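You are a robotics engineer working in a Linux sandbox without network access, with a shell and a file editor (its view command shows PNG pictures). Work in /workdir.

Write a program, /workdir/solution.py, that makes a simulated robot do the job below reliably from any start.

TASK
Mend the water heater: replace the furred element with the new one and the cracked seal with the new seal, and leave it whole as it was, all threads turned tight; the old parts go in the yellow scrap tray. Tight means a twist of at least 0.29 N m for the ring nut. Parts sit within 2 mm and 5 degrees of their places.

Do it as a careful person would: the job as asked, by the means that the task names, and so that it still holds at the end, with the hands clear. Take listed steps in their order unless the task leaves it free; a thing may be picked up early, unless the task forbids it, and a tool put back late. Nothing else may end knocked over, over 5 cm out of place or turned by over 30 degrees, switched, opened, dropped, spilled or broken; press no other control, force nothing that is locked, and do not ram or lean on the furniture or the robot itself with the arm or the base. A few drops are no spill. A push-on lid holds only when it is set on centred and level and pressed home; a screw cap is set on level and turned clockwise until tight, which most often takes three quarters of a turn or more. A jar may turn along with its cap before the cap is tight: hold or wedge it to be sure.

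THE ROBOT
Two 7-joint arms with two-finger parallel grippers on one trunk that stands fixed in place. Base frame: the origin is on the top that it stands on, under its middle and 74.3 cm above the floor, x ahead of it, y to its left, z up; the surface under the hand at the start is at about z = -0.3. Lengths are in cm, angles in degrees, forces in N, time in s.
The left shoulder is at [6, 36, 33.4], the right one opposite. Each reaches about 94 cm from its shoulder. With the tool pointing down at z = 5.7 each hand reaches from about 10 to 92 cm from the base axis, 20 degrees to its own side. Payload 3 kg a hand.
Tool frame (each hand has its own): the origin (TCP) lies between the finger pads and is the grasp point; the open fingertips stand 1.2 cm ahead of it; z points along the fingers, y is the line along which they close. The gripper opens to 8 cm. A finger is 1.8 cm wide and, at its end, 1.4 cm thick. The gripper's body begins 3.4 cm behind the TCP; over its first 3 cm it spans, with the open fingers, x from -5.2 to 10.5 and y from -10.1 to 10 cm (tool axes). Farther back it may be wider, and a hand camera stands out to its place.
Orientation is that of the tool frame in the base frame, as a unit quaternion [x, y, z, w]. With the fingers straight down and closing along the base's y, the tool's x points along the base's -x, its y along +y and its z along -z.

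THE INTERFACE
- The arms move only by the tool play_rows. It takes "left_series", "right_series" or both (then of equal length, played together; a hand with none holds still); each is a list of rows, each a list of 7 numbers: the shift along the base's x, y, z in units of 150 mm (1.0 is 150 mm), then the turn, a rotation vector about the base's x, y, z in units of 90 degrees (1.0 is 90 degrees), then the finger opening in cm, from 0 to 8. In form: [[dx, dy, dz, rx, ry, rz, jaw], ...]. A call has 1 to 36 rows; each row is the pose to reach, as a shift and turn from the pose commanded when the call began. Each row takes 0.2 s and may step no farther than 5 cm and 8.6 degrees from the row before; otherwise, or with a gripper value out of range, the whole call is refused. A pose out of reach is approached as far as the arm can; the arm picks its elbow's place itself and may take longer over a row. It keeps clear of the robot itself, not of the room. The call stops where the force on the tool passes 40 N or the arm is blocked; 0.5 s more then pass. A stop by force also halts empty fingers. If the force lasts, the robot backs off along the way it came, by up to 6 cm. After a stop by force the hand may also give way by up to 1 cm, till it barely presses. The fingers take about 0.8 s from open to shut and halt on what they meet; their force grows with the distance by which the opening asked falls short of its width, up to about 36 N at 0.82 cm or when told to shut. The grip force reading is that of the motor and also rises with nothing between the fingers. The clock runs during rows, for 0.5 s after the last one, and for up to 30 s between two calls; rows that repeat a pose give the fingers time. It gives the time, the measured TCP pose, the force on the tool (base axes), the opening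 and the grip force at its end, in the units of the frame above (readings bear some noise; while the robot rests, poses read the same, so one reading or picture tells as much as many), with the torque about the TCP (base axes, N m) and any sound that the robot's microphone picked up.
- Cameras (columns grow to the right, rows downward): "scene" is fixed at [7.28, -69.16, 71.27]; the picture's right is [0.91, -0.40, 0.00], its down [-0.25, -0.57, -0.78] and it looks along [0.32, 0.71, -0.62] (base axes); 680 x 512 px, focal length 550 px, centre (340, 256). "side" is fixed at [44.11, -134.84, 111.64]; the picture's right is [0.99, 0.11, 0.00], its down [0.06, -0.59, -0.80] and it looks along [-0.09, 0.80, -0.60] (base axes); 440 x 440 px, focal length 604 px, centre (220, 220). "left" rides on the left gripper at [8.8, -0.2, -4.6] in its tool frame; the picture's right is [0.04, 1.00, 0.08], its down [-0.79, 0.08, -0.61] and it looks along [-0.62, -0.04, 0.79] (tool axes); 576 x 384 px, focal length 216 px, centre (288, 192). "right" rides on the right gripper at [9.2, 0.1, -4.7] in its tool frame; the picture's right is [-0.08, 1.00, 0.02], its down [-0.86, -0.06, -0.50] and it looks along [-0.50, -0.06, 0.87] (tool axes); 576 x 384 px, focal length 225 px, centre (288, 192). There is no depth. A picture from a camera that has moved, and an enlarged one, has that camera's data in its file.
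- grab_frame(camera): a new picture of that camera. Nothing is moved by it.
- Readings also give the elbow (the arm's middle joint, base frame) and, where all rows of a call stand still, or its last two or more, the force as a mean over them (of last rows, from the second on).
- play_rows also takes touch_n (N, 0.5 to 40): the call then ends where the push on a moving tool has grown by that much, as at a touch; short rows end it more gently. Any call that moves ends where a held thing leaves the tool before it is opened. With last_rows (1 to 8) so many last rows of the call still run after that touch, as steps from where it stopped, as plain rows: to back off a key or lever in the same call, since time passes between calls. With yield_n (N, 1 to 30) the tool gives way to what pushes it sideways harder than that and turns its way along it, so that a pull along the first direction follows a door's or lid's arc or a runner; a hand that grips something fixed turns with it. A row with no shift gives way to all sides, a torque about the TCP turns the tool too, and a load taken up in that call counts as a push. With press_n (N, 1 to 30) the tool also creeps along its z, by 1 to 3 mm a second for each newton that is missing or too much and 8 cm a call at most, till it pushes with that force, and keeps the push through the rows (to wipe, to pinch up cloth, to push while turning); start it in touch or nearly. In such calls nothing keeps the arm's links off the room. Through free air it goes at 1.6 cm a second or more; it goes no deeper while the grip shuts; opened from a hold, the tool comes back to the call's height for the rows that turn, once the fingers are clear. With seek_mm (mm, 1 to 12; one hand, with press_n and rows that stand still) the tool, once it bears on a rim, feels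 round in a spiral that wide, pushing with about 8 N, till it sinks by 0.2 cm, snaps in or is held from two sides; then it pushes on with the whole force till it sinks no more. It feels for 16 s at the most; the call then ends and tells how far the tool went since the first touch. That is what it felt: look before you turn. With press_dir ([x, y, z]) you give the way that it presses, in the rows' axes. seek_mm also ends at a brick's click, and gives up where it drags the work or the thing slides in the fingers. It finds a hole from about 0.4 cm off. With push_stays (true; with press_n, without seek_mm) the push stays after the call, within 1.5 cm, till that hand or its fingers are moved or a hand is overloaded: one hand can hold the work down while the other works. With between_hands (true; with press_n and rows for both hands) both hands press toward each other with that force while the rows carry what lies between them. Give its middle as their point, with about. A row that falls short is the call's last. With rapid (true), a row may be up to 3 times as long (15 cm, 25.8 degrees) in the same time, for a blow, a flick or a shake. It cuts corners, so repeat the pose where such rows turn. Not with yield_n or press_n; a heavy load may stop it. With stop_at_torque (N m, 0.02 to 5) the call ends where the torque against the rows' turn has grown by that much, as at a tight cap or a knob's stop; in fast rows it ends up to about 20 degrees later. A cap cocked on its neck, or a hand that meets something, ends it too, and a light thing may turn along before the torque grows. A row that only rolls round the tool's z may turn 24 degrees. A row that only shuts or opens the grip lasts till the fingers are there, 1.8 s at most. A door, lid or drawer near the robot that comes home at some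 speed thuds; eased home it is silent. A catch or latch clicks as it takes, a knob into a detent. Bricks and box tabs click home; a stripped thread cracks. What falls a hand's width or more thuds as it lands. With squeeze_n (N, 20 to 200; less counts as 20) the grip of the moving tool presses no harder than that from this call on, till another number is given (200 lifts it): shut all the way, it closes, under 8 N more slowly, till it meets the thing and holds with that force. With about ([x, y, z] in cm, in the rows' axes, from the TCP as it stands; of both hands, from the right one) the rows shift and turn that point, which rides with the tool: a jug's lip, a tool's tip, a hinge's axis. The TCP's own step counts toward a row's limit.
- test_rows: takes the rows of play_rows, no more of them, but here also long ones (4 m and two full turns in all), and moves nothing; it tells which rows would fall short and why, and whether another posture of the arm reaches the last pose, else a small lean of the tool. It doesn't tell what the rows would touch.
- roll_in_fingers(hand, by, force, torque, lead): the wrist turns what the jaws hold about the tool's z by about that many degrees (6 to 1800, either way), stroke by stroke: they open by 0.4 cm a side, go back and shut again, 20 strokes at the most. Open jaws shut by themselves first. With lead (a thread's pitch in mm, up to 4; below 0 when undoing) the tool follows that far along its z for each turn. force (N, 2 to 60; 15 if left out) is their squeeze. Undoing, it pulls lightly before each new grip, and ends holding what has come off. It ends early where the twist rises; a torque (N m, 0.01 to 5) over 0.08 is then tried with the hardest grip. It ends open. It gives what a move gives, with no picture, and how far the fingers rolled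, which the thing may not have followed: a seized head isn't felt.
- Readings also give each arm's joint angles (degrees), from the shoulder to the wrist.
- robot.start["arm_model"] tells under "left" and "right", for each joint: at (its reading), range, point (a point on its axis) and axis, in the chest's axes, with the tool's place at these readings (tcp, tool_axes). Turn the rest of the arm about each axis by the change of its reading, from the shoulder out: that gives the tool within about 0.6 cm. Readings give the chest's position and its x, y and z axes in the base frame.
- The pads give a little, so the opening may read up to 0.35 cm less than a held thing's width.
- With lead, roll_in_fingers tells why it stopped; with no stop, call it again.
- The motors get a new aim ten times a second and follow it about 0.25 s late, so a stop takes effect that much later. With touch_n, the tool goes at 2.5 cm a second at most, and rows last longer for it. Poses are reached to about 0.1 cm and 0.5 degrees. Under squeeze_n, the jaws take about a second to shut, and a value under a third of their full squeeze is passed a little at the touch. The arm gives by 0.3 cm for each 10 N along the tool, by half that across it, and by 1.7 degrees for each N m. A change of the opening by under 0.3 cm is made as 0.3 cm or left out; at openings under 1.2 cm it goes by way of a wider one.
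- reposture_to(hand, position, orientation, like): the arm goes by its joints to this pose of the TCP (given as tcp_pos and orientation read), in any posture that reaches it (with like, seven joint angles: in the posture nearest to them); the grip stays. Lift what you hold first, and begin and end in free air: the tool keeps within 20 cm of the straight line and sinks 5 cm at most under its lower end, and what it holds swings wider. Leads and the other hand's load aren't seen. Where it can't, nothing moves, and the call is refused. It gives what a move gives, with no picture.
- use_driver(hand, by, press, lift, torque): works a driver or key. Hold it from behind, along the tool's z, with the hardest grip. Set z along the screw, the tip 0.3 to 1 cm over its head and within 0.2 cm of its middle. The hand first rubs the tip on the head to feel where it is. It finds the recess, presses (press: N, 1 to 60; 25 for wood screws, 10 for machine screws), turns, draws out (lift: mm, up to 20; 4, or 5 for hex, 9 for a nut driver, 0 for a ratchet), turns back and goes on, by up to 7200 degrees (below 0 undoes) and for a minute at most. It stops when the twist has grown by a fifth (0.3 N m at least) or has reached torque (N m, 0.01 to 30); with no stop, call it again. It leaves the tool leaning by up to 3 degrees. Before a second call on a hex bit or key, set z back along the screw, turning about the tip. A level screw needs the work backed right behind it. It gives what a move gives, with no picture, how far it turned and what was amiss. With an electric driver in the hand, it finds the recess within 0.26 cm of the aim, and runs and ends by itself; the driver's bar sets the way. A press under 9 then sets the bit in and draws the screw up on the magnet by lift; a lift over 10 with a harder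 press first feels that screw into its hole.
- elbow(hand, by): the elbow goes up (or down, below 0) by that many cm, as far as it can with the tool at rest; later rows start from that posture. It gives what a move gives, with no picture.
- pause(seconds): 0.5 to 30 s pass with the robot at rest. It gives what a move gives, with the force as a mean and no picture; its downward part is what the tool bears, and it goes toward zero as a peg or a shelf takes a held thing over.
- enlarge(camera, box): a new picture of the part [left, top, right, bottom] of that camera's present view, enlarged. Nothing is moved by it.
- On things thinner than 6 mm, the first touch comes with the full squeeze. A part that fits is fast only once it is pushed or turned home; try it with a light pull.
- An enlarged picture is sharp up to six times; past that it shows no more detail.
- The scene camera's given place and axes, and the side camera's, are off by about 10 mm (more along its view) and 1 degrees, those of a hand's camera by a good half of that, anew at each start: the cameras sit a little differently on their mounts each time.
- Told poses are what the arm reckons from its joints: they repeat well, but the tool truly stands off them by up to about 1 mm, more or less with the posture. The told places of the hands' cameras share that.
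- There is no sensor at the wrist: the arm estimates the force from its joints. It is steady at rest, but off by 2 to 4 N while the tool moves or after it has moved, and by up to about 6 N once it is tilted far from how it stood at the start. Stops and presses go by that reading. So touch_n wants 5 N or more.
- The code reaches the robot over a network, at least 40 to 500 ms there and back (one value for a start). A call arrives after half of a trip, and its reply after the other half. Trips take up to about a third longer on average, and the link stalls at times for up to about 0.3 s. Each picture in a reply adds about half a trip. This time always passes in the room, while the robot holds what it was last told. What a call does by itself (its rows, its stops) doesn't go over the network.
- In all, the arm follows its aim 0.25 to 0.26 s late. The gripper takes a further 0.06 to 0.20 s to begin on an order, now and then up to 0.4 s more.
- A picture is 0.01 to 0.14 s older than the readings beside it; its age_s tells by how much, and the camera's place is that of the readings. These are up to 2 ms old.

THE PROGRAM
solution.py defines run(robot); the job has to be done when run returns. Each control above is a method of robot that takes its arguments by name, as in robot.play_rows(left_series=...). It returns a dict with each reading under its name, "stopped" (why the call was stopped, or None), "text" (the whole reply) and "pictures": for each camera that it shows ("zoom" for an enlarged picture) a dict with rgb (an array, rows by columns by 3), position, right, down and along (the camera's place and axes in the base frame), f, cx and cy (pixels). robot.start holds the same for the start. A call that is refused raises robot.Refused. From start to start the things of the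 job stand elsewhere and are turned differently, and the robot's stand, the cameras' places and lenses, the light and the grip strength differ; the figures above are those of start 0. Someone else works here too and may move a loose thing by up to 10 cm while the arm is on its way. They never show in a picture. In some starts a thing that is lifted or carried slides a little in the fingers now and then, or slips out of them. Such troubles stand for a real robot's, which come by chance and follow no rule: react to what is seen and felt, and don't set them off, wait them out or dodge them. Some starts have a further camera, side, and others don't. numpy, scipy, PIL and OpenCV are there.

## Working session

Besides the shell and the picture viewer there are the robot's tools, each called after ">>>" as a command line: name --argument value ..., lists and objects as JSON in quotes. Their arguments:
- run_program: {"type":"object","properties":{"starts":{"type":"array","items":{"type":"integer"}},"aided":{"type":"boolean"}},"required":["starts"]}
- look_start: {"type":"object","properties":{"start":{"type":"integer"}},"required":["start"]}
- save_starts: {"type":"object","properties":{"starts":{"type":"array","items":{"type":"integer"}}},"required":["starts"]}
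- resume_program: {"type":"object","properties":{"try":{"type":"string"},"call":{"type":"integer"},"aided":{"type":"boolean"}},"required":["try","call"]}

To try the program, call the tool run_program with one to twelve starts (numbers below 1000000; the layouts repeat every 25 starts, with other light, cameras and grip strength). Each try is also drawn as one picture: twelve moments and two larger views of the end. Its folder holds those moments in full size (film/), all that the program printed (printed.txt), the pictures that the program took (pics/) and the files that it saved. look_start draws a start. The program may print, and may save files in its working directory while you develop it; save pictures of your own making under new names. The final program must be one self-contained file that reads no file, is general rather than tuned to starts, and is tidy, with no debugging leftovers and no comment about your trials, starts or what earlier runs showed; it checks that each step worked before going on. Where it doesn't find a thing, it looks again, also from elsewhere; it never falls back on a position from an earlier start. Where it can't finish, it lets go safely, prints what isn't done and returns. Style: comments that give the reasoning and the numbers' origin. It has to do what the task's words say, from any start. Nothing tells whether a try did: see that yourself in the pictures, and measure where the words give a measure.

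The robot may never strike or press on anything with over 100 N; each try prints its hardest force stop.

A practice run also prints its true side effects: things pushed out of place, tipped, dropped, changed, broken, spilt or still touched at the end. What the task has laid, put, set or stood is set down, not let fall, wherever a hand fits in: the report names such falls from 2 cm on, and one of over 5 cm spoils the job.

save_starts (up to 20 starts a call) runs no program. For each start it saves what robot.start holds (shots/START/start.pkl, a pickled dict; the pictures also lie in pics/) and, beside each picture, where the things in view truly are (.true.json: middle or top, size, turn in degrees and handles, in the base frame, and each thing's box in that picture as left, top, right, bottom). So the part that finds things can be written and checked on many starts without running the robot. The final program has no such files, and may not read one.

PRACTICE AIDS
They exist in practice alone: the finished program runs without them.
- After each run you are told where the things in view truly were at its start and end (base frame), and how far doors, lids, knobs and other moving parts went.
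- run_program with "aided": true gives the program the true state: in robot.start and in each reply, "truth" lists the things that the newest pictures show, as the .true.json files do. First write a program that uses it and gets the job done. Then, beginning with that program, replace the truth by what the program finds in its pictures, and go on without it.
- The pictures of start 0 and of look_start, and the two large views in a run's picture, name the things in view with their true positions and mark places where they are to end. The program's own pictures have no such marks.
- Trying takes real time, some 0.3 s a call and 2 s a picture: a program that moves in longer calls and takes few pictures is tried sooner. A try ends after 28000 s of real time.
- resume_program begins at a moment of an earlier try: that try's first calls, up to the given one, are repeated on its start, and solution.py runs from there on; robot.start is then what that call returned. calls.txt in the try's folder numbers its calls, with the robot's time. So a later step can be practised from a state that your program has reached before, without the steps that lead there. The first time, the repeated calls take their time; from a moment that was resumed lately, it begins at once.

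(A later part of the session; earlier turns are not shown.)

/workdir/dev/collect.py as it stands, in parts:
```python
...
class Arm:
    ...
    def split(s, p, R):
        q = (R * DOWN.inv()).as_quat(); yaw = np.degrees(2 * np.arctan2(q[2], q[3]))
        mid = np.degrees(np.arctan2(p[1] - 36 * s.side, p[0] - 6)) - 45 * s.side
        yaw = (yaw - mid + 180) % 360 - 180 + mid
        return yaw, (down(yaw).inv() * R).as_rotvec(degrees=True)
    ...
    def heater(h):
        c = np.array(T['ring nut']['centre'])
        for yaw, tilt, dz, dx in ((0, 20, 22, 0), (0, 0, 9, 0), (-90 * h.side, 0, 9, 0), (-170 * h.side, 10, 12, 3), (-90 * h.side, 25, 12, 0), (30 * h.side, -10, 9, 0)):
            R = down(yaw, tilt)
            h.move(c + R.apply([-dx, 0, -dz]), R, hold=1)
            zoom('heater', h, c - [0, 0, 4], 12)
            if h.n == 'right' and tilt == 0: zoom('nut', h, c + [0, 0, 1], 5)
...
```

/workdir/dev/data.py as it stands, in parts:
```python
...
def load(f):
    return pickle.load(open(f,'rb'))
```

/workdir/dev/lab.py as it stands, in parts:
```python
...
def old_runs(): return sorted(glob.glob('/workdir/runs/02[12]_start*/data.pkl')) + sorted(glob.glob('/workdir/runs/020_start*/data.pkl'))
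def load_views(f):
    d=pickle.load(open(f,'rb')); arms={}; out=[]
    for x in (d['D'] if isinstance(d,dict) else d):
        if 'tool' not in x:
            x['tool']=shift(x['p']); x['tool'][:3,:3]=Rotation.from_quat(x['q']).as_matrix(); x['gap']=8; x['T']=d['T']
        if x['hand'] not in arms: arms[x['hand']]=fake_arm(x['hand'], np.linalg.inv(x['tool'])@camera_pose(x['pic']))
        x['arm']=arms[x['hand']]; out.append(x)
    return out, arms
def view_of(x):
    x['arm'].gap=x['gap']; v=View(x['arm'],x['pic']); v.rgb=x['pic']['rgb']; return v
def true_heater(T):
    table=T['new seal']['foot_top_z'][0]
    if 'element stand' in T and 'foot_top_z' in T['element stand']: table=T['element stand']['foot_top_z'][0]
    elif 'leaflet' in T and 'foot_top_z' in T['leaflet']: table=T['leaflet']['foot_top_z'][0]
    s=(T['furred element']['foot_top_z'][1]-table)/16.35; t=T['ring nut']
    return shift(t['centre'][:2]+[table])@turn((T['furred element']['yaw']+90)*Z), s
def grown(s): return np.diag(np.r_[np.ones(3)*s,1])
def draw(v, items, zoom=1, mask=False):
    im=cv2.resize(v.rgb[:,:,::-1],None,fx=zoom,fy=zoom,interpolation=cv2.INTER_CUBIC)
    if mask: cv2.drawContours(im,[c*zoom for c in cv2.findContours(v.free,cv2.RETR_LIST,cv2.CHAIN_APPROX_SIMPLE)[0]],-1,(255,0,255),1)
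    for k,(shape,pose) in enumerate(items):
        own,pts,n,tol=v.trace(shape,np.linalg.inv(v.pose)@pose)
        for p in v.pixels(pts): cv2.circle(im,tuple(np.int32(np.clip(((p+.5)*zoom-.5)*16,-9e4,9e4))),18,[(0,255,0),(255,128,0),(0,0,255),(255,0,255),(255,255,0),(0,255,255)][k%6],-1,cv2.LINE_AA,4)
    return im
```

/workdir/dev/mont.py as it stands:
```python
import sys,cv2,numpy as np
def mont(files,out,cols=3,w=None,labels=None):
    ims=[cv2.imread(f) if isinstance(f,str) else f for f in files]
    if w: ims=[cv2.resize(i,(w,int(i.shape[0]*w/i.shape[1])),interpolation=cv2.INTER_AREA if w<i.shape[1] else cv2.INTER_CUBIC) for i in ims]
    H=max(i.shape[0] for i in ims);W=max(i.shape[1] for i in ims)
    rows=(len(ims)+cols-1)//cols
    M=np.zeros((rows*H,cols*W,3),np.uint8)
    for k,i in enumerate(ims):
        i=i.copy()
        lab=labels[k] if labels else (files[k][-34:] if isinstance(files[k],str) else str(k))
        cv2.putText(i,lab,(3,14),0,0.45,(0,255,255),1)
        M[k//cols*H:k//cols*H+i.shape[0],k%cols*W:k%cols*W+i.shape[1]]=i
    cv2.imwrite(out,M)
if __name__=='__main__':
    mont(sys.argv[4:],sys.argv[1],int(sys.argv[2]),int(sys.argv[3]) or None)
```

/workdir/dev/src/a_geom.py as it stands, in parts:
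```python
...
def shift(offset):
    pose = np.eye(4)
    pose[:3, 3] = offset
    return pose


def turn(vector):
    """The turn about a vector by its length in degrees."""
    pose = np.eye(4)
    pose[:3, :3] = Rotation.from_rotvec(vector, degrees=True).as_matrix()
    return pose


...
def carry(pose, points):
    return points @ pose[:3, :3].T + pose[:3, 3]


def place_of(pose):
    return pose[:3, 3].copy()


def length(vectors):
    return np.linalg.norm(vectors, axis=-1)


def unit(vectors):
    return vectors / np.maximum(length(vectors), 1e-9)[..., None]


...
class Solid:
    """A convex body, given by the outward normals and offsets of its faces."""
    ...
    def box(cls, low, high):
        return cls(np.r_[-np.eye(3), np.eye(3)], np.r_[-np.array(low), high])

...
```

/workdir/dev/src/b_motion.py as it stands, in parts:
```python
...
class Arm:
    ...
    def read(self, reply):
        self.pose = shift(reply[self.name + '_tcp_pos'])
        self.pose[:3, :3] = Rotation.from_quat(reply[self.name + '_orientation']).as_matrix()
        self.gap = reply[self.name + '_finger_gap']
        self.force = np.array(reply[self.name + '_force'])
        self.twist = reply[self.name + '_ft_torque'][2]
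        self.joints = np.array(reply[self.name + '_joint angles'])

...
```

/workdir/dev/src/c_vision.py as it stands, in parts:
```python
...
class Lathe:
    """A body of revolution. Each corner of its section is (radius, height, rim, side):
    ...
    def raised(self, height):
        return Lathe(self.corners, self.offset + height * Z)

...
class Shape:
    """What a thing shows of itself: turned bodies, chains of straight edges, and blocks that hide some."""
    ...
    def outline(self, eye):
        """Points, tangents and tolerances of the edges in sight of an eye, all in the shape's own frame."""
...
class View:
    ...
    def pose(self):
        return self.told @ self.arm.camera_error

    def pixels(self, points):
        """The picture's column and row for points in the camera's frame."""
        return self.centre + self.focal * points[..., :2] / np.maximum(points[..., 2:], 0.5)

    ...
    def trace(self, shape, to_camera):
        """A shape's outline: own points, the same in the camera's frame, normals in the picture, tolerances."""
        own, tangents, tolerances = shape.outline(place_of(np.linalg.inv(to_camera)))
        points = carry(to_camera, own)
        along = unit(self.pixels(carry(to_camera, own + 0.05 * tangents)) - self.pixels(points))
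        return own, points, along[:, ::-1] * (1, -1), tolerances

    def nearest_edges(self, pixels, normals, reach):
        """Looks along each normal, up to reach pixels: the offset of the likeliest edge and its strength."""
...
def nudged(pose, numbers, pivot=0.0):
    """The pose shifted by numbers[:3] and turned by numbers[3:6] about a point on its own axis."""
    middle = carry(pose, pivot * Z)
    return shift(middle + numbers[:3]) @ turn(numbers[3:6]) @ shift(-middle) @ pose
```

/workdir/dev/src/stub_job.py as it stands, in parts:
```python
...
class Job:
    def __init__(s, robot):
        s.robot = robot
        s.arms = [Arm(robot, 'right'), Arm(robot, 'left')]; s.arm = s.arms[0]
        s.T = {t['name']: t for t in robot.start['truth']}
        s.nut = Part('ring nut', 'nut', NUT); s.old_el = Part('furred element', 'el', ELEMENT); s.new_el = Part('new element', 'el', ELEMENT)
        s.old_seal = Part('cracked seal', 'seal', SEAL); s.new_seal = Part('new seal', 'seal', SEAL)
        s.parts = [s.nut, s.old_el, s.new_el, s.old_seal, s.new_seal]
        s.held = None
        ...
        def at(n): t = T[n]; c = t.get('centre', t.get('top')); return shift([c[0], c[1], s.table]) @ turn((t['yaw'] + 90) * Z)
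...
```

```bash
cd /workdir && cat > dev/src/d_things.py <<'EOF'


# ----------------------------------------------------------------------------
# The shapes of the things, triangulated from close pictures. They give
# proportions only: sizes and places are measured when the job is done. Each
# part's frame is at the middle of its foot, with z along its axis.
# ----------------------------------------------------------------------------

NUT_BODY = Lathe([(2.5, 0, 0, 0), (2.92, 0, ROUGH, ROUGH), (2.92, 3.1, ROUGH, 0), (2.85, 3.17, SHARP, 0),
                  (1.55, 3.17, SHARP, 0), (1.55, 2.6, SHARP, 0), (2.5, 2.6, 0, 0)])
SEAL_BODY = Lathe([(2.0, 0, SHARP, 0), (2.41, 0, SHARP, SHARP), (2.41, 0.92, SHARP, 0), (2.0, 0.92, SHARP, 0)])
COIL = Lathe([(0, 0.2, 0, 0), (1.45, 0.2, 2 * ROUGH, ROUGH), (1.45, 7.98, 0, 0), (0, 7.98, 0, 0)])
FLANGE = Lathe([(0, 7.98, 0, 0), (2.35, 7.98, SHARP, SHARP), (2.35, 8.45, SHARP, 0), (0, 8.45, 0, 0)])
HEAD = Lathe([(0, 8.45, 0, 0), (1.38, 8.45, SHARP, SHARP), (1.38, 10.95, SHARP, 0), (1.2, 11.2, SHARP, 0),
              (0, 11.2, 0, 0)])
PINS = [Lathe([(0, 11.2, 0, 0), (0.17, 11.2, SHARP, SHARP), (0.17, 11.98, SHARP, 0), (0, 11.98, 0, 0)], side * 0.62 * Y)
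        for side in (-1, 1)]
TANK = Lathe([(1.75, 0.6, 0, 0), (2.3, 0.6, 0, 2 * SHARP), (2.3, 9.9, 0, 0), (1.75, 9.9, 0, 0)])
NECK = Lathe([(1.75, 9.9, 0, 0), (2.45, 9.9, 2 * SHARP, SHARP), (2.45, 11.45, SHARP, 0), (2.0, 11.45, SHARP, 0),
              (1.85, 11.87, SHARP, 0), (1.75, 11.87, SHARP, 0)])

# How high above the bench each part's foot sits in the whole heater.
SEAL_SEAT, ELEMENT_SEAT, NUT_SEAT = 11.45, 4.37, 10.3
PLATE = (-4.4, -8.5, 0), (8.0, 8.5, 0.6)
CASING = [((6.9, -7.65, 0), (7.3, 7.65, 12.95)), ((4.12, -7.65, 0), (7.3, -7.3, 12.95)),
          ((4.12, 7.3, 0), (7.3, 7.65, 12.95))]


def heater_shape(*lathes):
    plate_top = [(x, y, 0.6) for x, y in ((7, -8.5), (-4.4, -8.5), (-4.4, 8.5), (7, 8.5))]
    casing_top = [(x, y, 12.95) for x, y in ((4.12, -7.65), (7.3, -7.65), (7.3, 7.65), (4.12, 7.65))]
    return Shape([TANK, *lathes], [plate_top, casing_top], [Solid.box(*box) for box in CASING])


WHOLE_HEATER = heater_shape(NUT_BODY.raised(NUT_SEAT), HEAD.raised(ELEMENT_SEAT))
EOF
cat >> dev/lab.py <<'EOF'
def edge_stats(acc, shape, v, M, reach=.15):
    own,pts,n,tol=v.trace(shape,M); _,tan,_=shape.outline(place_of(np.linalg.inv(M)))
    ok=v.at(v.free,v.pixels(pts))>0
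    if ok.sum()<3: return
    own,pts,n,tan=own[ok],pts[ok],n[ok],tan[ok]; g=pts[:,2]/v.focal
    off,st=v.nearest_edges(v.pixels(pts),n,np.maximum(reach/g,3))
    for o,t,nn,gg,of,ss,p in zip(own,tan,n,g,off,st,v.pixels(pts)):
        c=np.zeros(3)
        if o[2]>11.1 and abs(abs(o[1])-.62)<.25 and abs(o[0])<.25: c[1]=PINS[1].offset[1]*np.sign(o[1])
        r=length((o-c)[:2])
        if r>4.3:
            ax=int(np.argmax(np.abs(t))); oth=[k for k in range(3) if k!=ax]
            key=('line','xyz'[ax])+tuple(round(float(abs(o[k]) if k==1 else o[k]),2) for k in oth); ds=[np.eye(3)[k]*(np.sign(o[k]) if k==1 else 1) for k in oth]
        elif abs(t[2])>.5: key=('side',round(float(r),2)); ds=[unit((o-c)*(1,1,0)),Z*0]
        else: key=('rim',round(float(r),2),round(float(o[2]),2)); ds=[unit((o-c)*(1,1,0)),Z]
        d=[(v.pixels(carry(M,o+.01*e))-p)@nn*gg/.01 for e in ds]
        acc.setdefault(key,[]).append((*d,of*gg,ss))
def report(acc):
    for key in sorted(acc):
        A=np.array(acc[key]); x=np.zeros(2)
        if len(A)<30: continue
        for sc in (.1,.05,.03,.03,.03):
            r=A[:,2]-A[:,:2]@x; w=A[:,3]/(1+(r/sc)**2); x=np.linalg.solve(A[:,:2].T*w@A[:,:2]+np.eye(2)*w.sum()*.003,A[:,:2].T*w@A[:,2])
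        print('  ',key,len(A),'d',np.round(x,3).tolist(),'mad %.3f'%np.median(np.abs(r)),'str %.2f'%np.median(A[:,3]))
EOF
cat > dev/cal.py <<'EOF'
exec(open('/workdir/dev/lab.py').read())
CAL={}; acc={}; N=[]
for f in old_runs():
    D,arms=load_views(f); P,s=true_heater(D[0]['T']); k=int(f.split('start')[1].split('/')[0])
    V=[view_of(x) for x in D if x['tag'] in('heater','nut')]
    def cams(n):
        W=shift(n[12:15])@P@turn(n[15]*Z)@grown(s+n[16]); E={'right':shift(n[:3])@turn(n[3:6]),'left':shift(n[6:9])@turn(n[9:12])}
        return [np.linalg.inv(v.told@E[v.arm.name])@W for v in V]
    n,q=fit(WHOLE_HEATER,V,cams,([.5]*3+[.7]*3)*2+[.3]*3+[1,.02],[1,1,.8,.8,.6,.5,.4,.3,.2,.15,.1,.1])
    CAL[k]=dict(right=shift(n[:3])@turn(n[3:6]),left=shift(n[6:9])@turn(n[9:12]),P=shift(n[12:15])@P@turn(n[15]*Z),s=s+n[16]); N.append(np.r_[n,q,n[14]+n[16]*13])
    for v,M in zip(V,cams(n)): edge_stats(acc,WHOLE_HEATER,v,M)
N=np.array(N); np.set_printoptions(precision=3); print(N.mean(0),N.std(0),np.abs(N).max(0),N[:,17].round(2),sep='\n'); report(acc)
pickle.dump(CAL,open('/workdir/dev/cal.pkl','wb'))
EOF
time python3 dev/cal.py
```

```text
[ 0.002 -0.229  0.348 -0.145 -0.099 -0.142 -0.124 -0.035  0.18  -0.159  0.132 -0.052 -0.009  0.007  0.055 -0.013  0.005  0.796  0.123]
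[0.302 0.352 0.704 0.444 0.281 0.292 0.336 0.313 0.569 0.362 0.292 0.333 0.037 0.041 0.061 0.304 0.004 0.022 0.065]
[0.633 0.794 1.975 1.074 0.681 0.778 0.801 0.814 1.413 0.771 0.765 0.699 0.093 0.13  0.165 0.832 0.016 0.843 0.24 ]
[0.8  0.84 0.79 0.78 0.78 0.81 0.82 0.8  0.79 0.78 0.77 0.76 0.81 0.79 0.81 0.82 0.78 0.79 0.83 0.78 0.8  0.83 0.8  0.81 0.76 0.76]
   ('line', 'x', 7.65, 12.95) 3140 d [-0.059, 0.065] mad 0.023 str 1.00
   ('line', 'x', 8.5, 0.6) 10947 d [0.027, 0.036] mad 0.035 str 0.87
   ('line', 'y', -4.4, 0.6) 8014 d [-0.025, 0.045] mad 0.036 str 0.91
   ('line', 'y', 7.3, 12.95) 7951 d [-0.031, 0.05] mad 0.018 str 1.00
   ('rim', 1.2, 15.57) 9600 d [-0.034, 0.03] mad 0.019 str 0.92
   ('rim', 1.38, 12.82) 2459 d [0.011, 0.1] mad 0.025 str 0.98
   ('rim', 1.38, 15.32) 9485 d [-0.011, 0.053] mad 0.017 str 0.98
   ('rim', 1.55, 12.9) 3372 d [-0.012, 0.032] mad 0.032 str 0.98
   ('rim', 1.55, 13.47) 8690 d [-0.035, -0.017] mad 0.040 str 0.91
   ('rim', 2.85, 13.47) 20616 d [-0.003, -0.086] mad 0.036 str 0.92
   ('rim', 2.92, 10.3) 6533 d [-0.006, -0.072] mad 0.029 str 0.88
   ('rim', 2.92, 13.4) 21346 d [-0.04, -0.043] mad 0.043 str 0.88
   ('side', 1.38) 3456 d [-0.007, 0.0] mad 0.013 str 0.98
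   ('side', 2.3) 9265 d [0.059, 0.0] mad 0.033 str 0.86
   ('side', 2.92) 4320 d [-0.009, -0.0] mad 0.027 str 0.97
real	0m32.110s
user	0m56.115s
sys	0m0.423s
```

```bash
cd /workdir && python3 - <<'EOF'
p='dev/src/d_things.py'; s=open(p).read()
a=s.index("NUT_BODY ="); 
s=s[:a]+'''NUT_BODY = Lathe([(2.5, 0, 0, 0), (2.92, 0, ROUGH, ROUGH), (2.92, 3.05, 0, 0), (2.84, 3.15, 2 * SHARP, 0),
                  (1.53, 3.15, SHARP, 0), (1.53, 2.65, SHARP, 0), (2.5, 2.65, 0, 0)])
SEAL_BODY = Lathe([(2.0, 0, SHARP, 0), (2.41, 0, SHARP, SHARP), (2.41, 0.92, SHARP, 0), (2.0, 0.92, SHARP, 0)])
COIL = Lathe([(0, 0.2, 0, 0), (1.45, 0.2, 2 * ROUGH, ROUGH), (1.45, 7.98, 0, 0), (0, 7.98, 0, 0)])
FLANGE = Lathe([(0, 8.1, 0, 0), (2.35, 8.1, SHARP, SHARP), (2.35, 8.6, SHARP, 0), (0, 8.6, 0, 0)])
HEAD = Lathe([(0, 8.6, 0, 0), (1.38, 8.6, SHARP, SHARP), (1.38, 11.12, SHARP, 0), (1.17, 11.35, SHARP, 0),
              (0, 11.35, 0, 0)])
PINS = [Lathe([(0, 11.35, 0, 0), (0.17, 11.35, SHARP, SHARP), (0.17, 11.98, SHARP, 0), (0, 11.98, 0, 0)], side * 0.62 * Y)
        for side in (-1, 1)]
TANK = Lathe([(1.75, 0.7, 0, 0), (2.37, 0.7, 0, 2 * SHARP), (2.37, 9.9, 0, 0), (1.75, 9.9, 0, 0)])
NECK = Lathe([(1.75, 9.9, 0, 0), (2.45, 9.9, 2 * SHARP, SHARP), (2.45, 11.45, SHARP, 0), (2.0, 11.45, SHARP, 0),
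              (1.85, 11.87, SHARP, 0), (1.75, 11.87, SHARP, 0)])

# How high above the bench each part's foot sits in the whole heater.
SEAL_SEAT, ELEMENT_SEAT, NUT_SEAT = 11.45, 4.37, 10.35
PLATE = (-4.45, -8.57, 0), (8.0, 8.57, 0.7)
CASING = [((6.9, -7.63, 0), (7.31, 7.63, 13.12)), ((4.12, -7.63, 0), (7.31, -7.3, 13.12)),
          ((4.12, 7.3, 0), (7.31, 7.63, 13.12))]


def heater_shape(*lathes):
    plate_top = [(x, y, 0.7) for x, y in ((7, -8.57), (-4.45, -8.57), (-4.45, 8.57), (7, 8.57))]
    casing_top = [(x, y, 13.12) for x, y in ((4.12, -7.63), (7.31, -7.63), (7.31, 7.63), (4.12, 7.63))]
    return Shape([TANK, *lathes], [plate_top, casing_top], [Solid.box(*box) for box in CASING])


WHOLE_HEATER = heater_shape(NUT_BODY.raised(NUT_SEAT), HEAD.raised(ELEMENT_SEAT))
'''
open(p,'w').write(s)
EOF
python3 dev/cal.py
cat > dev/dims.py <<'EOF'
exec(open('/workdir/dev/lab.py').read())
CAL=pickle.load(open('/workdir/dev/cal.pkl','rb'))
SH={'ring nut':Shape([NUT_BODY]),'new seal':Shape([SEAL_BODY]),'cracked seal':Shape([SEAL_BODY]),'new element':Shape([COIL,FLANGE,HEAD]+PINS),'furred element':Shape([COIL,FLANGE,HEAD]+PINS),'seat':Shape([TANK,NECK])}
acc={k:{} for k in SH}; ims=[]; E={k:[] for k in SH}
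for f in sorted(glob.glob('/workdir/runs/027*/data.pkl')):
    D,arms=load_views(f); k=int(f.split('start')[1].split('/')[0]); C=CAL[k]; s=C['s']
    for a in arms.values(): a.camera_error=C[a.name]
    for x in D:
        st,_,name=x['tag'].partition(' ')
        if name not in SH or st not in('hover','close','lifted','after'): continue
        t=x['T'][name]
        if length(np.array(t['centre'][:2])-C['P'][:2,3])<1 and st!='lifted': continue
        v=view_of(x); P=shift(np.array(t['centre'])-Z*s*{'r':3.17,'n':.92,'c':.92,'f':12}['f' if 'elem' in name else name[0]]/2)@turn((t['yaw']+90)*Z)
        cams=lambda n:[np.linalg.inv(v.pose)@nudged(P,n)@grown(s)]
        n,q=fit(SH[name],[v],cams,[.06]*3+[.2+t['tilt']]*2+[.5],[.3,.2,.15,.1]); E[name].append(np.r_[n[:3],q])
        edge_stats(acc[name],SH[name],v,cams(n)[0])
        if k==107 and st in('close','lifted'): ims.append(draw(v,[(SH[name],v.pose@cams(n)[0])],2))
    for x in D:
        if x['tag'] in('lifted cracked seal','over new seal'):
            v=view_of(x); cams=lambda n:[np.linalg.inv(v.pose)@shift(n)@C['P']@grown(s)]
            n,q=fit(heater_shape(),[v],cams,[.03]*3,[.15,.1]); edge_stats(acc['seat'],SH['seat'],v,cams(n)[0])
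            if k in(107,) : ims.append(draw(v,[(SH['seat'],v.pose@cams(n)[0])],2))
for k in SH: print(k,np.mean(E[k],0) if E[k] else ''); report(acc[k])
mont([ims[i] for i in (0,1,3,5,-2,-1)],'/tmp/m.png',2,860)
EOF
rm -f /tmp/m.png; python3 dev/dims.py
```

```text
[-0.008 -0.2    0.217 -0.154 -0.068 -0.143 -0.11  -0.     0.05  -0.158  0.092 -0.094 -0.003  0.006 -0.031  0.024  0.007  0.888  0.054]
[0.296 0.353 0.714 0.459 0.285 0.318 0.334 0.309 0.573 0.354 0.305 0.355 0.037 0.041 0.051 0.291 0.004 0.016 0.057]
[0.639 0.751 1.801 1.045 0.699 0.832 0.776 0.828 1.293 0.72  0.771 0.748 0.085 0.127 0.178 0.732 0.017 0.915 0.201]
[0.89 0.92 0.87 0.88 0.89 0.9  0.9  0.89 0.89 0.86 0.84 0.88 0.9  0.88 0.9  0.91 0.88 0.88 0.89 0.89 0.9  0.9  0.9  0.89 0.88 0.88]
   ('line', 'x', 7.63, 13.12) 3144 d [-0.027, 0.044] mad 0.020 str 1.00
   ('line', 'x', 8.57, 0.7) 10978 d [0.015, -0.007] mad 0.030 str 0.88
   ('line', 'y', -4.45, 0.7) 8355 d [-0.012, 0.038] mad 0.034 str 0.92
   ('line', 'y', 7.31, 13.12) 7632 d [-0.029, 0.023] mad 0.015 str 1.00
   ('rim', 1.17, 15.72) 9216 d [-0.006, 0.013] mad 0.015 str 0.90
   ('rim', 1.38, 12.97) 2447 d [0.014, 0.109] mad 0.022 str 0.98
   ('rim', 1.38, 15.49) 10280 d [-0.007, 0.026] mad 0.014 str 0.98
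   ('rim', 1.53, 13.0) 750 d [-0.038, 0.103] mad 0.032 str 0.94
   ('rim', 1.53, 13.5) 8282 d [-0.02, -0.056] mad 0.034 str 0.92
   ('rim', 2.84, 13.5) 20507 d [0.005, -0.057] mad 0.034 str 0.94
   ('rim', 2.92, 10.35) 6544 d [-0.001, -0.043] mad 0.028 str 0.88
   ('side', 1.38) 3456 d [-0.002, 0.0] mad 0.011 str 0.98
   ('side', 2.37) 9565 d [0.011, 0.0] mad 0.021 str 0.87
   ('side', 2.92) 4320 d [0.001, 0.0] mad 0.027 str 0.97
ring nut [ 0.    0.01 -0.05  0.89]
   ('rim', 1.53, 2.65) 703 d [-0.015, 0.001] mad 0.012 str 0.46
   ('rim', 1.53, 3.15) 1509 d [-0.031, 0.002] mad 0.011 str 0.99
   ('rim', 2.84, 3.15) 2419 d [-0.013, -0.008] mad 0.022 str 0.97
   ('rim', 2.92, 0.0) 1341 d [-0.016, 0.012] mad 0.027 str 0.98
   ('side', 2.92) 841 d [-0.009, -0.0] mad 0.020 str 0.96
new seal [-0.01  0.01 -0.03  0.74]
   ('rim', 2.0, 0.0) 359 d [0.024, 0.024] mad 0.015 str 0.87
   ('rim', 2.0, 0.92) 732 d [0.029, -0.054] mad 0.046 str 0.98
   ('rim', 2.41, 0.0) 500 d [-0.024, -0.022] mad 0.010 str 0.95
   ('rim', 2.41, 0.92) 913 d [-0.02, -0.034] mad 0.011 str 0.97
   ('side', 2.41) 106 d [-0.027, -0.0] mad 0.014 str 0.98
cracked seal [-0.    0.01 -0.03  0.65]
   ('rim', 2.0, 0.0) 332 d [0.043, -0.007] mad 0.021 str 0.96
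   ('rim', 2.0, 0.92) 708 d [0.024, -0.044] mad 0.044 str 0.96
   ('rim', 2.41, 0.0) 518 d [-0.023, -0.02] mad 0.014 str 0.98
   ('rim', 2.41, 0.92) 885 d [-0.023, -0.029] mad 0.019 str 0.98
   ('side', 2.41) 99 d [-0.025, 0.0] mad 0.015 str 0.98
new element [ 0.02  0.01 -0.01  0.79]
   ('rim', 0.17, 11.35) 234 d [0.019, 0.02] mad 0.013 str 0.99
   ('rim', 0.17, 11.98) 270 d [-0.012, -0.077] mad 0.027 str 0.98
   ('rim', 1.17, 11.35) 431 d [0.005, 0.021] mad 0.015 str 0.98
   ('rim', 1.38, 8.6) 335 d [0.012, -0.095] mad 0.024 str 0.98
   ('rim', 1.38, 11.12) 415 d [-0.003, 0.04] mad 0.009 str 0.98
   ('rim', 1.45, 0.2) 348 d [0.025, 0.022] mad 0.042 str 0.97
   ('rim', 2.35, 8.1) 498 d [-0.03, -0.14] mad 0.016 str 0.98
   ('rim', 2.35, 8.6) 693 d [-0.054, -0.11] mad 0.028 str 0.98
   ('side', 0.17) 141 d [0.018, 0.0] mad 0.013 str 0.99
   ('side', 1.38) 246 d [-0.011, -0.0] mad 0.006 str 0.99
   ('side', 1.45) 718 d [0.057, -0.0] mad 0.054 str 0.97
   ('side', 2.35) 84 d [-0.046, -0.0] mad 0.026 str 0.99
furred element [-0.   -0.02  0.    0.76]
   ('rim', 0.17, 11.35) 230 d [0.014, 0.018] mad 0.016 str 0.79
   ('rim', 0.17, 11.98) 213 d [-0.024, -0.066] mad 0.040 str 0.90
   ('rim', 1.17, 11.35) 405 d [-0.006, 0.025] mad 0.013 str 0.97
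   ('rim', 1.38, 8.6) 359 d [0.008, -0.087] mad 0.024 str 0.84
   ('rim', 1.38, 11.12) 348 d [-0.012, 0.044] mad 0.013 str 0.95
   ('rim', 1.45, 0.2) 380 d [0.005, -0.008] mad 0.041 str 0.99
   ('rim', 2.35, 8.1) 543 d [-0.033, -0.119] mad 0.015 str 0.99
   ('rim', 2.35, 8.6) 697 d [-0.04, -0.072] mad 0.030 str 0.95
   ('side', 0.17) 125 d [0.018, 0.0] mad 0.017 str 0.89
   ('side', 1.38) 212 d [-0.018, -0.0] mad 0.014 str 0.92
   ('side', 1.45) 890 d [0.055, -0.0] mad 0.049 str 0.97
   ('side', 2.35) 92 d [-0.048, 0.0] mad 0.014 str 0.98
seat 
   ('rim', 1.75, 11.87) 648 d [0.025, -0.14] mad 0.043 str 0.98
   ('rim', 1.85, 11.87) 684 d [-0.013, -0.063] mad 0.031 str 0.97
   ('rim', 2.0, 11.45) 463 d [-0.03, -0.043] mad 0.020 str 0.89
   ('rim', 2.45, 9.9) 420 d [0.016, -0.037] mad 0.015 str 0.98
   ('rim', 2.45, 11.45) 918 d [-0.039, -0.069] mad 0.043 str 0.94
   ('side', 2.37) 699 d [0.009, 0.0] mad 0.018 str 0.95
   ('side', 2.45) 180 d [0.001, -0.0] mad 0.014 str 0.98
```

View /tmp/m.png

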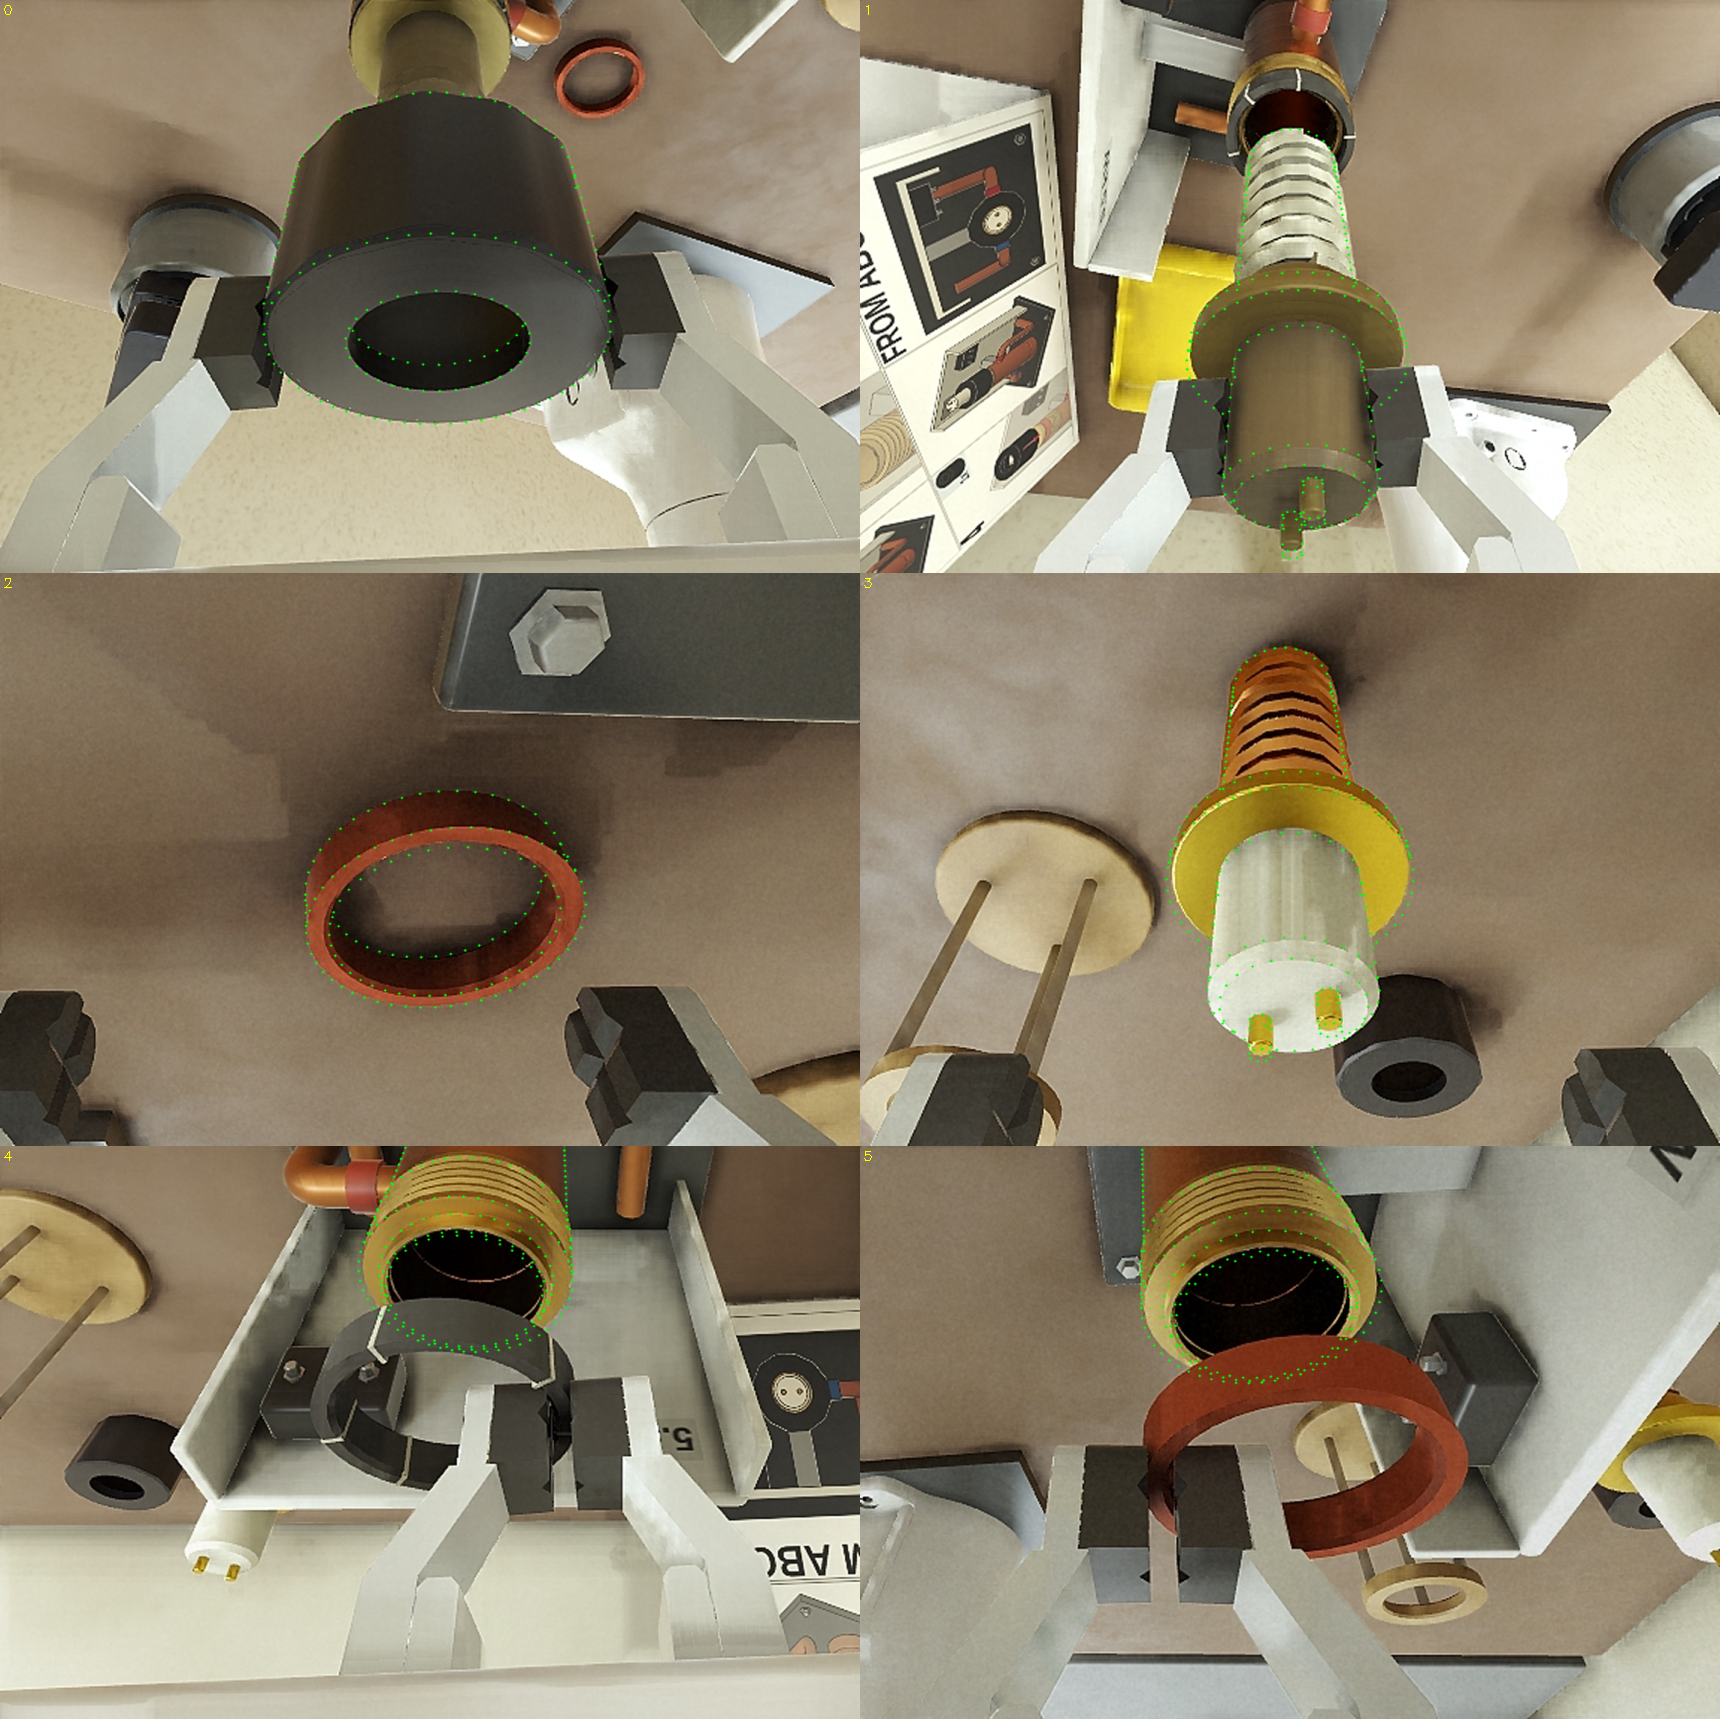

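```bash
cd /workdir && python3 - <<'EOF'
p='dev/src/d_things.py'; s=open(p).read()
a=s.index("NUT_BODY ="); 
s=s[:a]+'''NUT_BODY = Lathe([(2.5, 0, 0, 0), (2.91, 0, ROUGH, ROUGH), (2.91, 3.05, 0, 0), (2.83, 3.14, 2 * SHARP, 0),
                  (1.5, 3.14, SHARP, 0), (1.5, 2.64, 0, 0), (2.5, 2.64, 0, 0)])
SEAL_BODY = Lathe([(2.03, 0, SHARP, 0), (2.38, 0, SHARP, SHARP), (2.38, 0.9, SHARP, 0), (2.09, 0.9, SHARP, 0)])
COIL = Lathe([(0, 0.2, 0, 0), (1.49, 0.2, 2 * ROUGH, ROUGH), (1.52, 7.93, 0, 0), (0, 7.93, 0, 0)])
FLANGE = Lathe([(0, 7.93, 0, 0), (2.3, 7.93, SHARP, SHARP), (2.3, 8.47, SHARP, 0), (0, 8.47, 0, 0)])
HEAD = Lathe([(0, 8.47, 0, 0), (1.37, 8.47, SHARP, SHARP), (1.37, 11.15, SHARP, 0), (1.17, 11.36, SHARP, 0),
              (0, 11.36, 0, 0)])
PINS = [Lathe([(0, 11.36, 0, 0), (0.19, 11.36, SHARP, SHARP), (0.18, 11.88, SHARP, 0), (0, 11.88, 0, 0)], side * 0.62 * Y)
        for side in (-1, 1)]
TANK = Lathe([(1.75, 0.7, 0, 0), (2.38, 0.7, 0, 2 * SHARP), (2.38, 9.83, 0, 0), (1.75, 9.83, 0, 0)])
NECK = Lathe([(1.75, 9.83, 0, 0), (2.46, 9.83, 2 * SHARP, SHARP), (2.42, 11.3, SHARP, 0), (1.97, 11.35, SHARP, 0),
              (1.8, 11.66, SHARP, 0)])

# How high above the bench each part's foot sits in the whole heater.
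SEAL_SEAT, ELEMENT_SEAT, NUT_SEAT = 11.37, 4.34, 10.28
PLATE = (-4.46, -8.58, 0), (8.0, 8.58, 0.7)
CASING = [((6.9, -7.6, 0), (7.28, 7.6, 13.12)), ((4.12, -7.6, 0), (7.28, -7.3, 13.12)),
          ((4.12, 7.3, 0), (7.28, 7.6, 13.12))]


def heater_shape(*lathes):
    plate_top = [(x, y, 0.7) for x, y in ((7, -8.58), (-4.46, -8.58), (-4.46, 8.58), (7, 8.58))]
    casing_top = [(x, y, 13.12) for x, y in ((4.12, -7.6), (7.28, -7.6), (7.28, 7.6), (4.12, 7.6))]
    return Shape([TANK, *lathes], [plate_top, casing_top], [Solid.box(*box) for box in CASING])


WHOLE_HEATER = heater_shape(NUT_BODY.raised(NUT_SEAT), HEAD.raised(ELEMENT_SEAT))
'''
open(p,'w').write(s)
EOF
python3 dev/cal.py; sed -i "s/^mont.*/mont([ims[i] for i in (3,-1)],'\/tmp\/m.png',2,1000)/; s/{'r':3.17,'n':.92,'c':.92,'f':12}/{'r':3.14,'n':.9,'c':.9,'f':11.9}/" dev/dims.py; rm -f /tmp/m.png; python3 dev/dims.py | grep -v "0\.1[89]"
```

```text
[-0.01  -0.183  0.178 -0.129 -0.063 -0.145 -0.106  0.016  0.013 -0.138  0.074 -0.09  -0.001  0.006 -0.036  0.024  0.01   0.907  0.088]
[0.295 0.354 0.717 0.461 0.291 0.32  0.334 0.312 0.577 0.352 0.302 0.353 0.036 0.041 0.053 0.28  0.004 0.015 0.059]
[0.634 0.738 1.775 1.017 0.697 0.833 0.763 0.857 1.277 0.718 0.774 0.745 0.08  0.128 0.17  0.711 0.019 0.932 0.23 ]
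[0.9  0.93 0.9  0.9  0.91 0.92 0.92 0.9  0.91 0.88 0.86 0.9  0.92 0.9  0.92 0.92 0.9  0.9  0.91 0.9  0.91 0.92 0.91 0.91 0.9  0.9 ]
   ('line', 'x', 7.6, 13.12) 3146 d [-0.013, 0.032] mad 0.020 str 1.00
   ('line', 'x', 8.58, 0.7) 11003 d [0.006, -0.023] mad 0.028 str 0.88
   ('line', 'y', -4.46, 0.7) 8366 d [-0.007, 0.031] mad 0.034 str 0.92
   ('line', 'y', 7.28, 13.12) 7640 d [-0.018, 0.011] mad 0.014 str 1.00
   ('rim', 1.17, 15.7) 9216 d [-0.008, 0.015] mad 0.014 str 0.90
   ('rim', 1.37, 12.81) 2104 d [0.015, 0.126] mad 0.020 str 0.98
   ('rim', 1.37, 15.49) 10417 d [0.0, 0.011] mad 0.013 str 0.98
   ('rim', 1.5, 13.42) 7687 d [-0.006, -0.044] mad 0.031 str 0.94
   ('rim', 2.83, 13.42) 20377 d [0.008, -0.029] mad 0.036 str 0.95
   ('rim', 2.91, 10.28) 6319 d [-0.003, -0.015] mad 0.027 str 0.88
   ('side', 1.37) 3888 d [0.006, 0.0] mad 0.011 str 0.98
   ('side', 2.38) 9258 d [0.0, 0.0] mad 0.019 str 0.87
   ('side', 2.91) 4320 d [0.006, -0.0] mad 0.027 str 0.97
ring nut [ 0.    0.01 -0.03  0.96]
   ('rim', 1.5, 3.14) 1462 d [-0.006, 0.001] mad 0.008 str 0.99
   ('rim', 2.83, 3.14) 2421 d [-0.021, -0.005] mad 0.017 str 0.97
   ('rim', 2.91, 0.0) 1296 d [-0.011, 0.01] mad 0.024 str 0.98
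   ('side', 2.91) 840 d [-0.004, 0.0] mad 0.017 str 0.96
new seal [-0.    0.02 -0.02  0.94]
   ('rim', 2.03, 0.0) 389 d [-0.018, 0.04] mad 0.010 str 0.88
   ('rim', 2.09, 0.9) 785 d [-0.01, 0.002] mad 0.010 str 0.97
   ('rim', 2.38, 0.0) 499 d [-0.002, -0.007] mad 0.006 str 0.95
   ('rim', 2.38, 0.9) 897 d [0.0, -0.009] mad 0.005 str 0.97
   ('side', 2.38) 106 d [-0.007, -0.0] mad 0.008 str 0.98
cracked seal [ 0.01  0.   -0.02  0.87]
   ('rim', 2.03, 0.0) 359 d [-0.006, 0.027] mad 0.014 str 0.97
   ('rim', 2.09, 0.9) 771 d [-0.007, 0.002] mad 0.010 str 0.95
   ('rim', 2.38, 0.0) 513 d [-0.004, -0.015] mad 0.010 str 0.98
   ('rim', 2.38, 0.9) 874 d [-0.001, -0.012] mad 0.009 str 0.98
   ('side', 2.38) 99 d [-0.005, 0.0] mad 0.011 str 0.98
new element [ 0.03  0.02 -0.02  0.94]
   ('rim', 1.17, 11.36) 430 d [0.002, 0.007] mad 0.011 str 0.98
   ('rim', 1.37, 8.47) 334 d [0.005, -0.025] mad 0.010 str 0.98
   ('rim', 1.37, 11.15) 435 d [0.002, 0.01] mad 0.006 str 0.98
   ('rim', 1.49, 0.2) 353 d [0.027, 0.074] mad 0.034 str 0.98
   ('rim', 2.3, 7.93) 515 d [0.0, -0.022] mad 0.009 str 0.98
   ('rim', 2.3, 8.47) 678 d [-0.028, -0.041] mad 0.019 str 0.99
   ('side', 1.37) 279 d [-0.006, 0.0] mad 0.006 str 0.98
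   ('side', 1.49) 168 d [0.04, 0.0] mad 0.026 str 0.98
   ('side', 1.5) 376 d [0.05, -0.0] mad 0.019 str 0.99
   ('side', 1.51) 192 d [0.046, 0.0] mad 0.015 str 0.98
   ('side', 2.3) 84 d [-0.022, 0.0] mad 0.026 str 0.99
furred element [ 0.   -0.01 -0.01  0.93]
   ('rim', 1.17, 11.36) 399 d [-0.008, 0.009] mad 0.008 str 0.97
   ('rim', 1.37, 8.47) 360 d [0.0, -0.019] mad 0.010 str 0.84
   ('rim', 1.37, 11.15) 360 d [-0.003, 0.012] mad 0.008 str 0.96
   ('rim', 1.49, 0.2) 391 d [0.019, 0.052] mad 0.033 str 0.99
   ('rim', 2.3, 7.93) 553 d [0.001, -0.006] mad 0.010 str 0.99
   ('rim', 2.3, 8.47) 683 d [-0.018, -0.03] mad 0.020 str 0.97
   ('side', 1.37) 245 d [-0.01, -0.0] mad 0.013 str 0.92
   ('side', 1.49) 184 d [0.035, -0.0] mad 0.024 str 0.99
   ('side', 1.5) 414 d [0.047, 0.0] mad 0.022 str 0.98
   ('side', 1.51) 314 d [0.047, 0.0] mad 0.019 str 0.98
   ('side', 2.3) 92 d [-0.005, 0.0] mad 0.008 str 0.99
seat 
   ('rim', 1.8, 11.66) 666 d [-0.033, 0.009] mad 0.021 str 0.99
   ('rim', 1.97, 11.35) 582 d [-0.031, -0.002] mad 0.022 str 0.91
   ('rim', 2.42, 11.3) 900 d [0.006, -0.035] mad 0.026 str 0.96
   ('rim', 2.46, 9.83) 408 d [-0.002, 0.009] mad 0.013 str 0.98
   ('side', 2.38) 636 d [-0.003, -0.0] mad 0.015 str 0.95
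   ('side', 2.42) 36 d [0.015, -0.0] mad 0.016 str 0.98
   ('side', 2.43) 36 d [0.016, 0.0] mad 0.014 str 0.98
   ('side', 2.44) 36 d [0.014, 0.0] mad 0.011 str 0.98
   ('side', 2.45) 36 d [0.004, -0.0] mad 0.009 str 0.98
   ('side', 2.46) 36 d [-0.006, 0.0] mad 0.014 str 0.98
```

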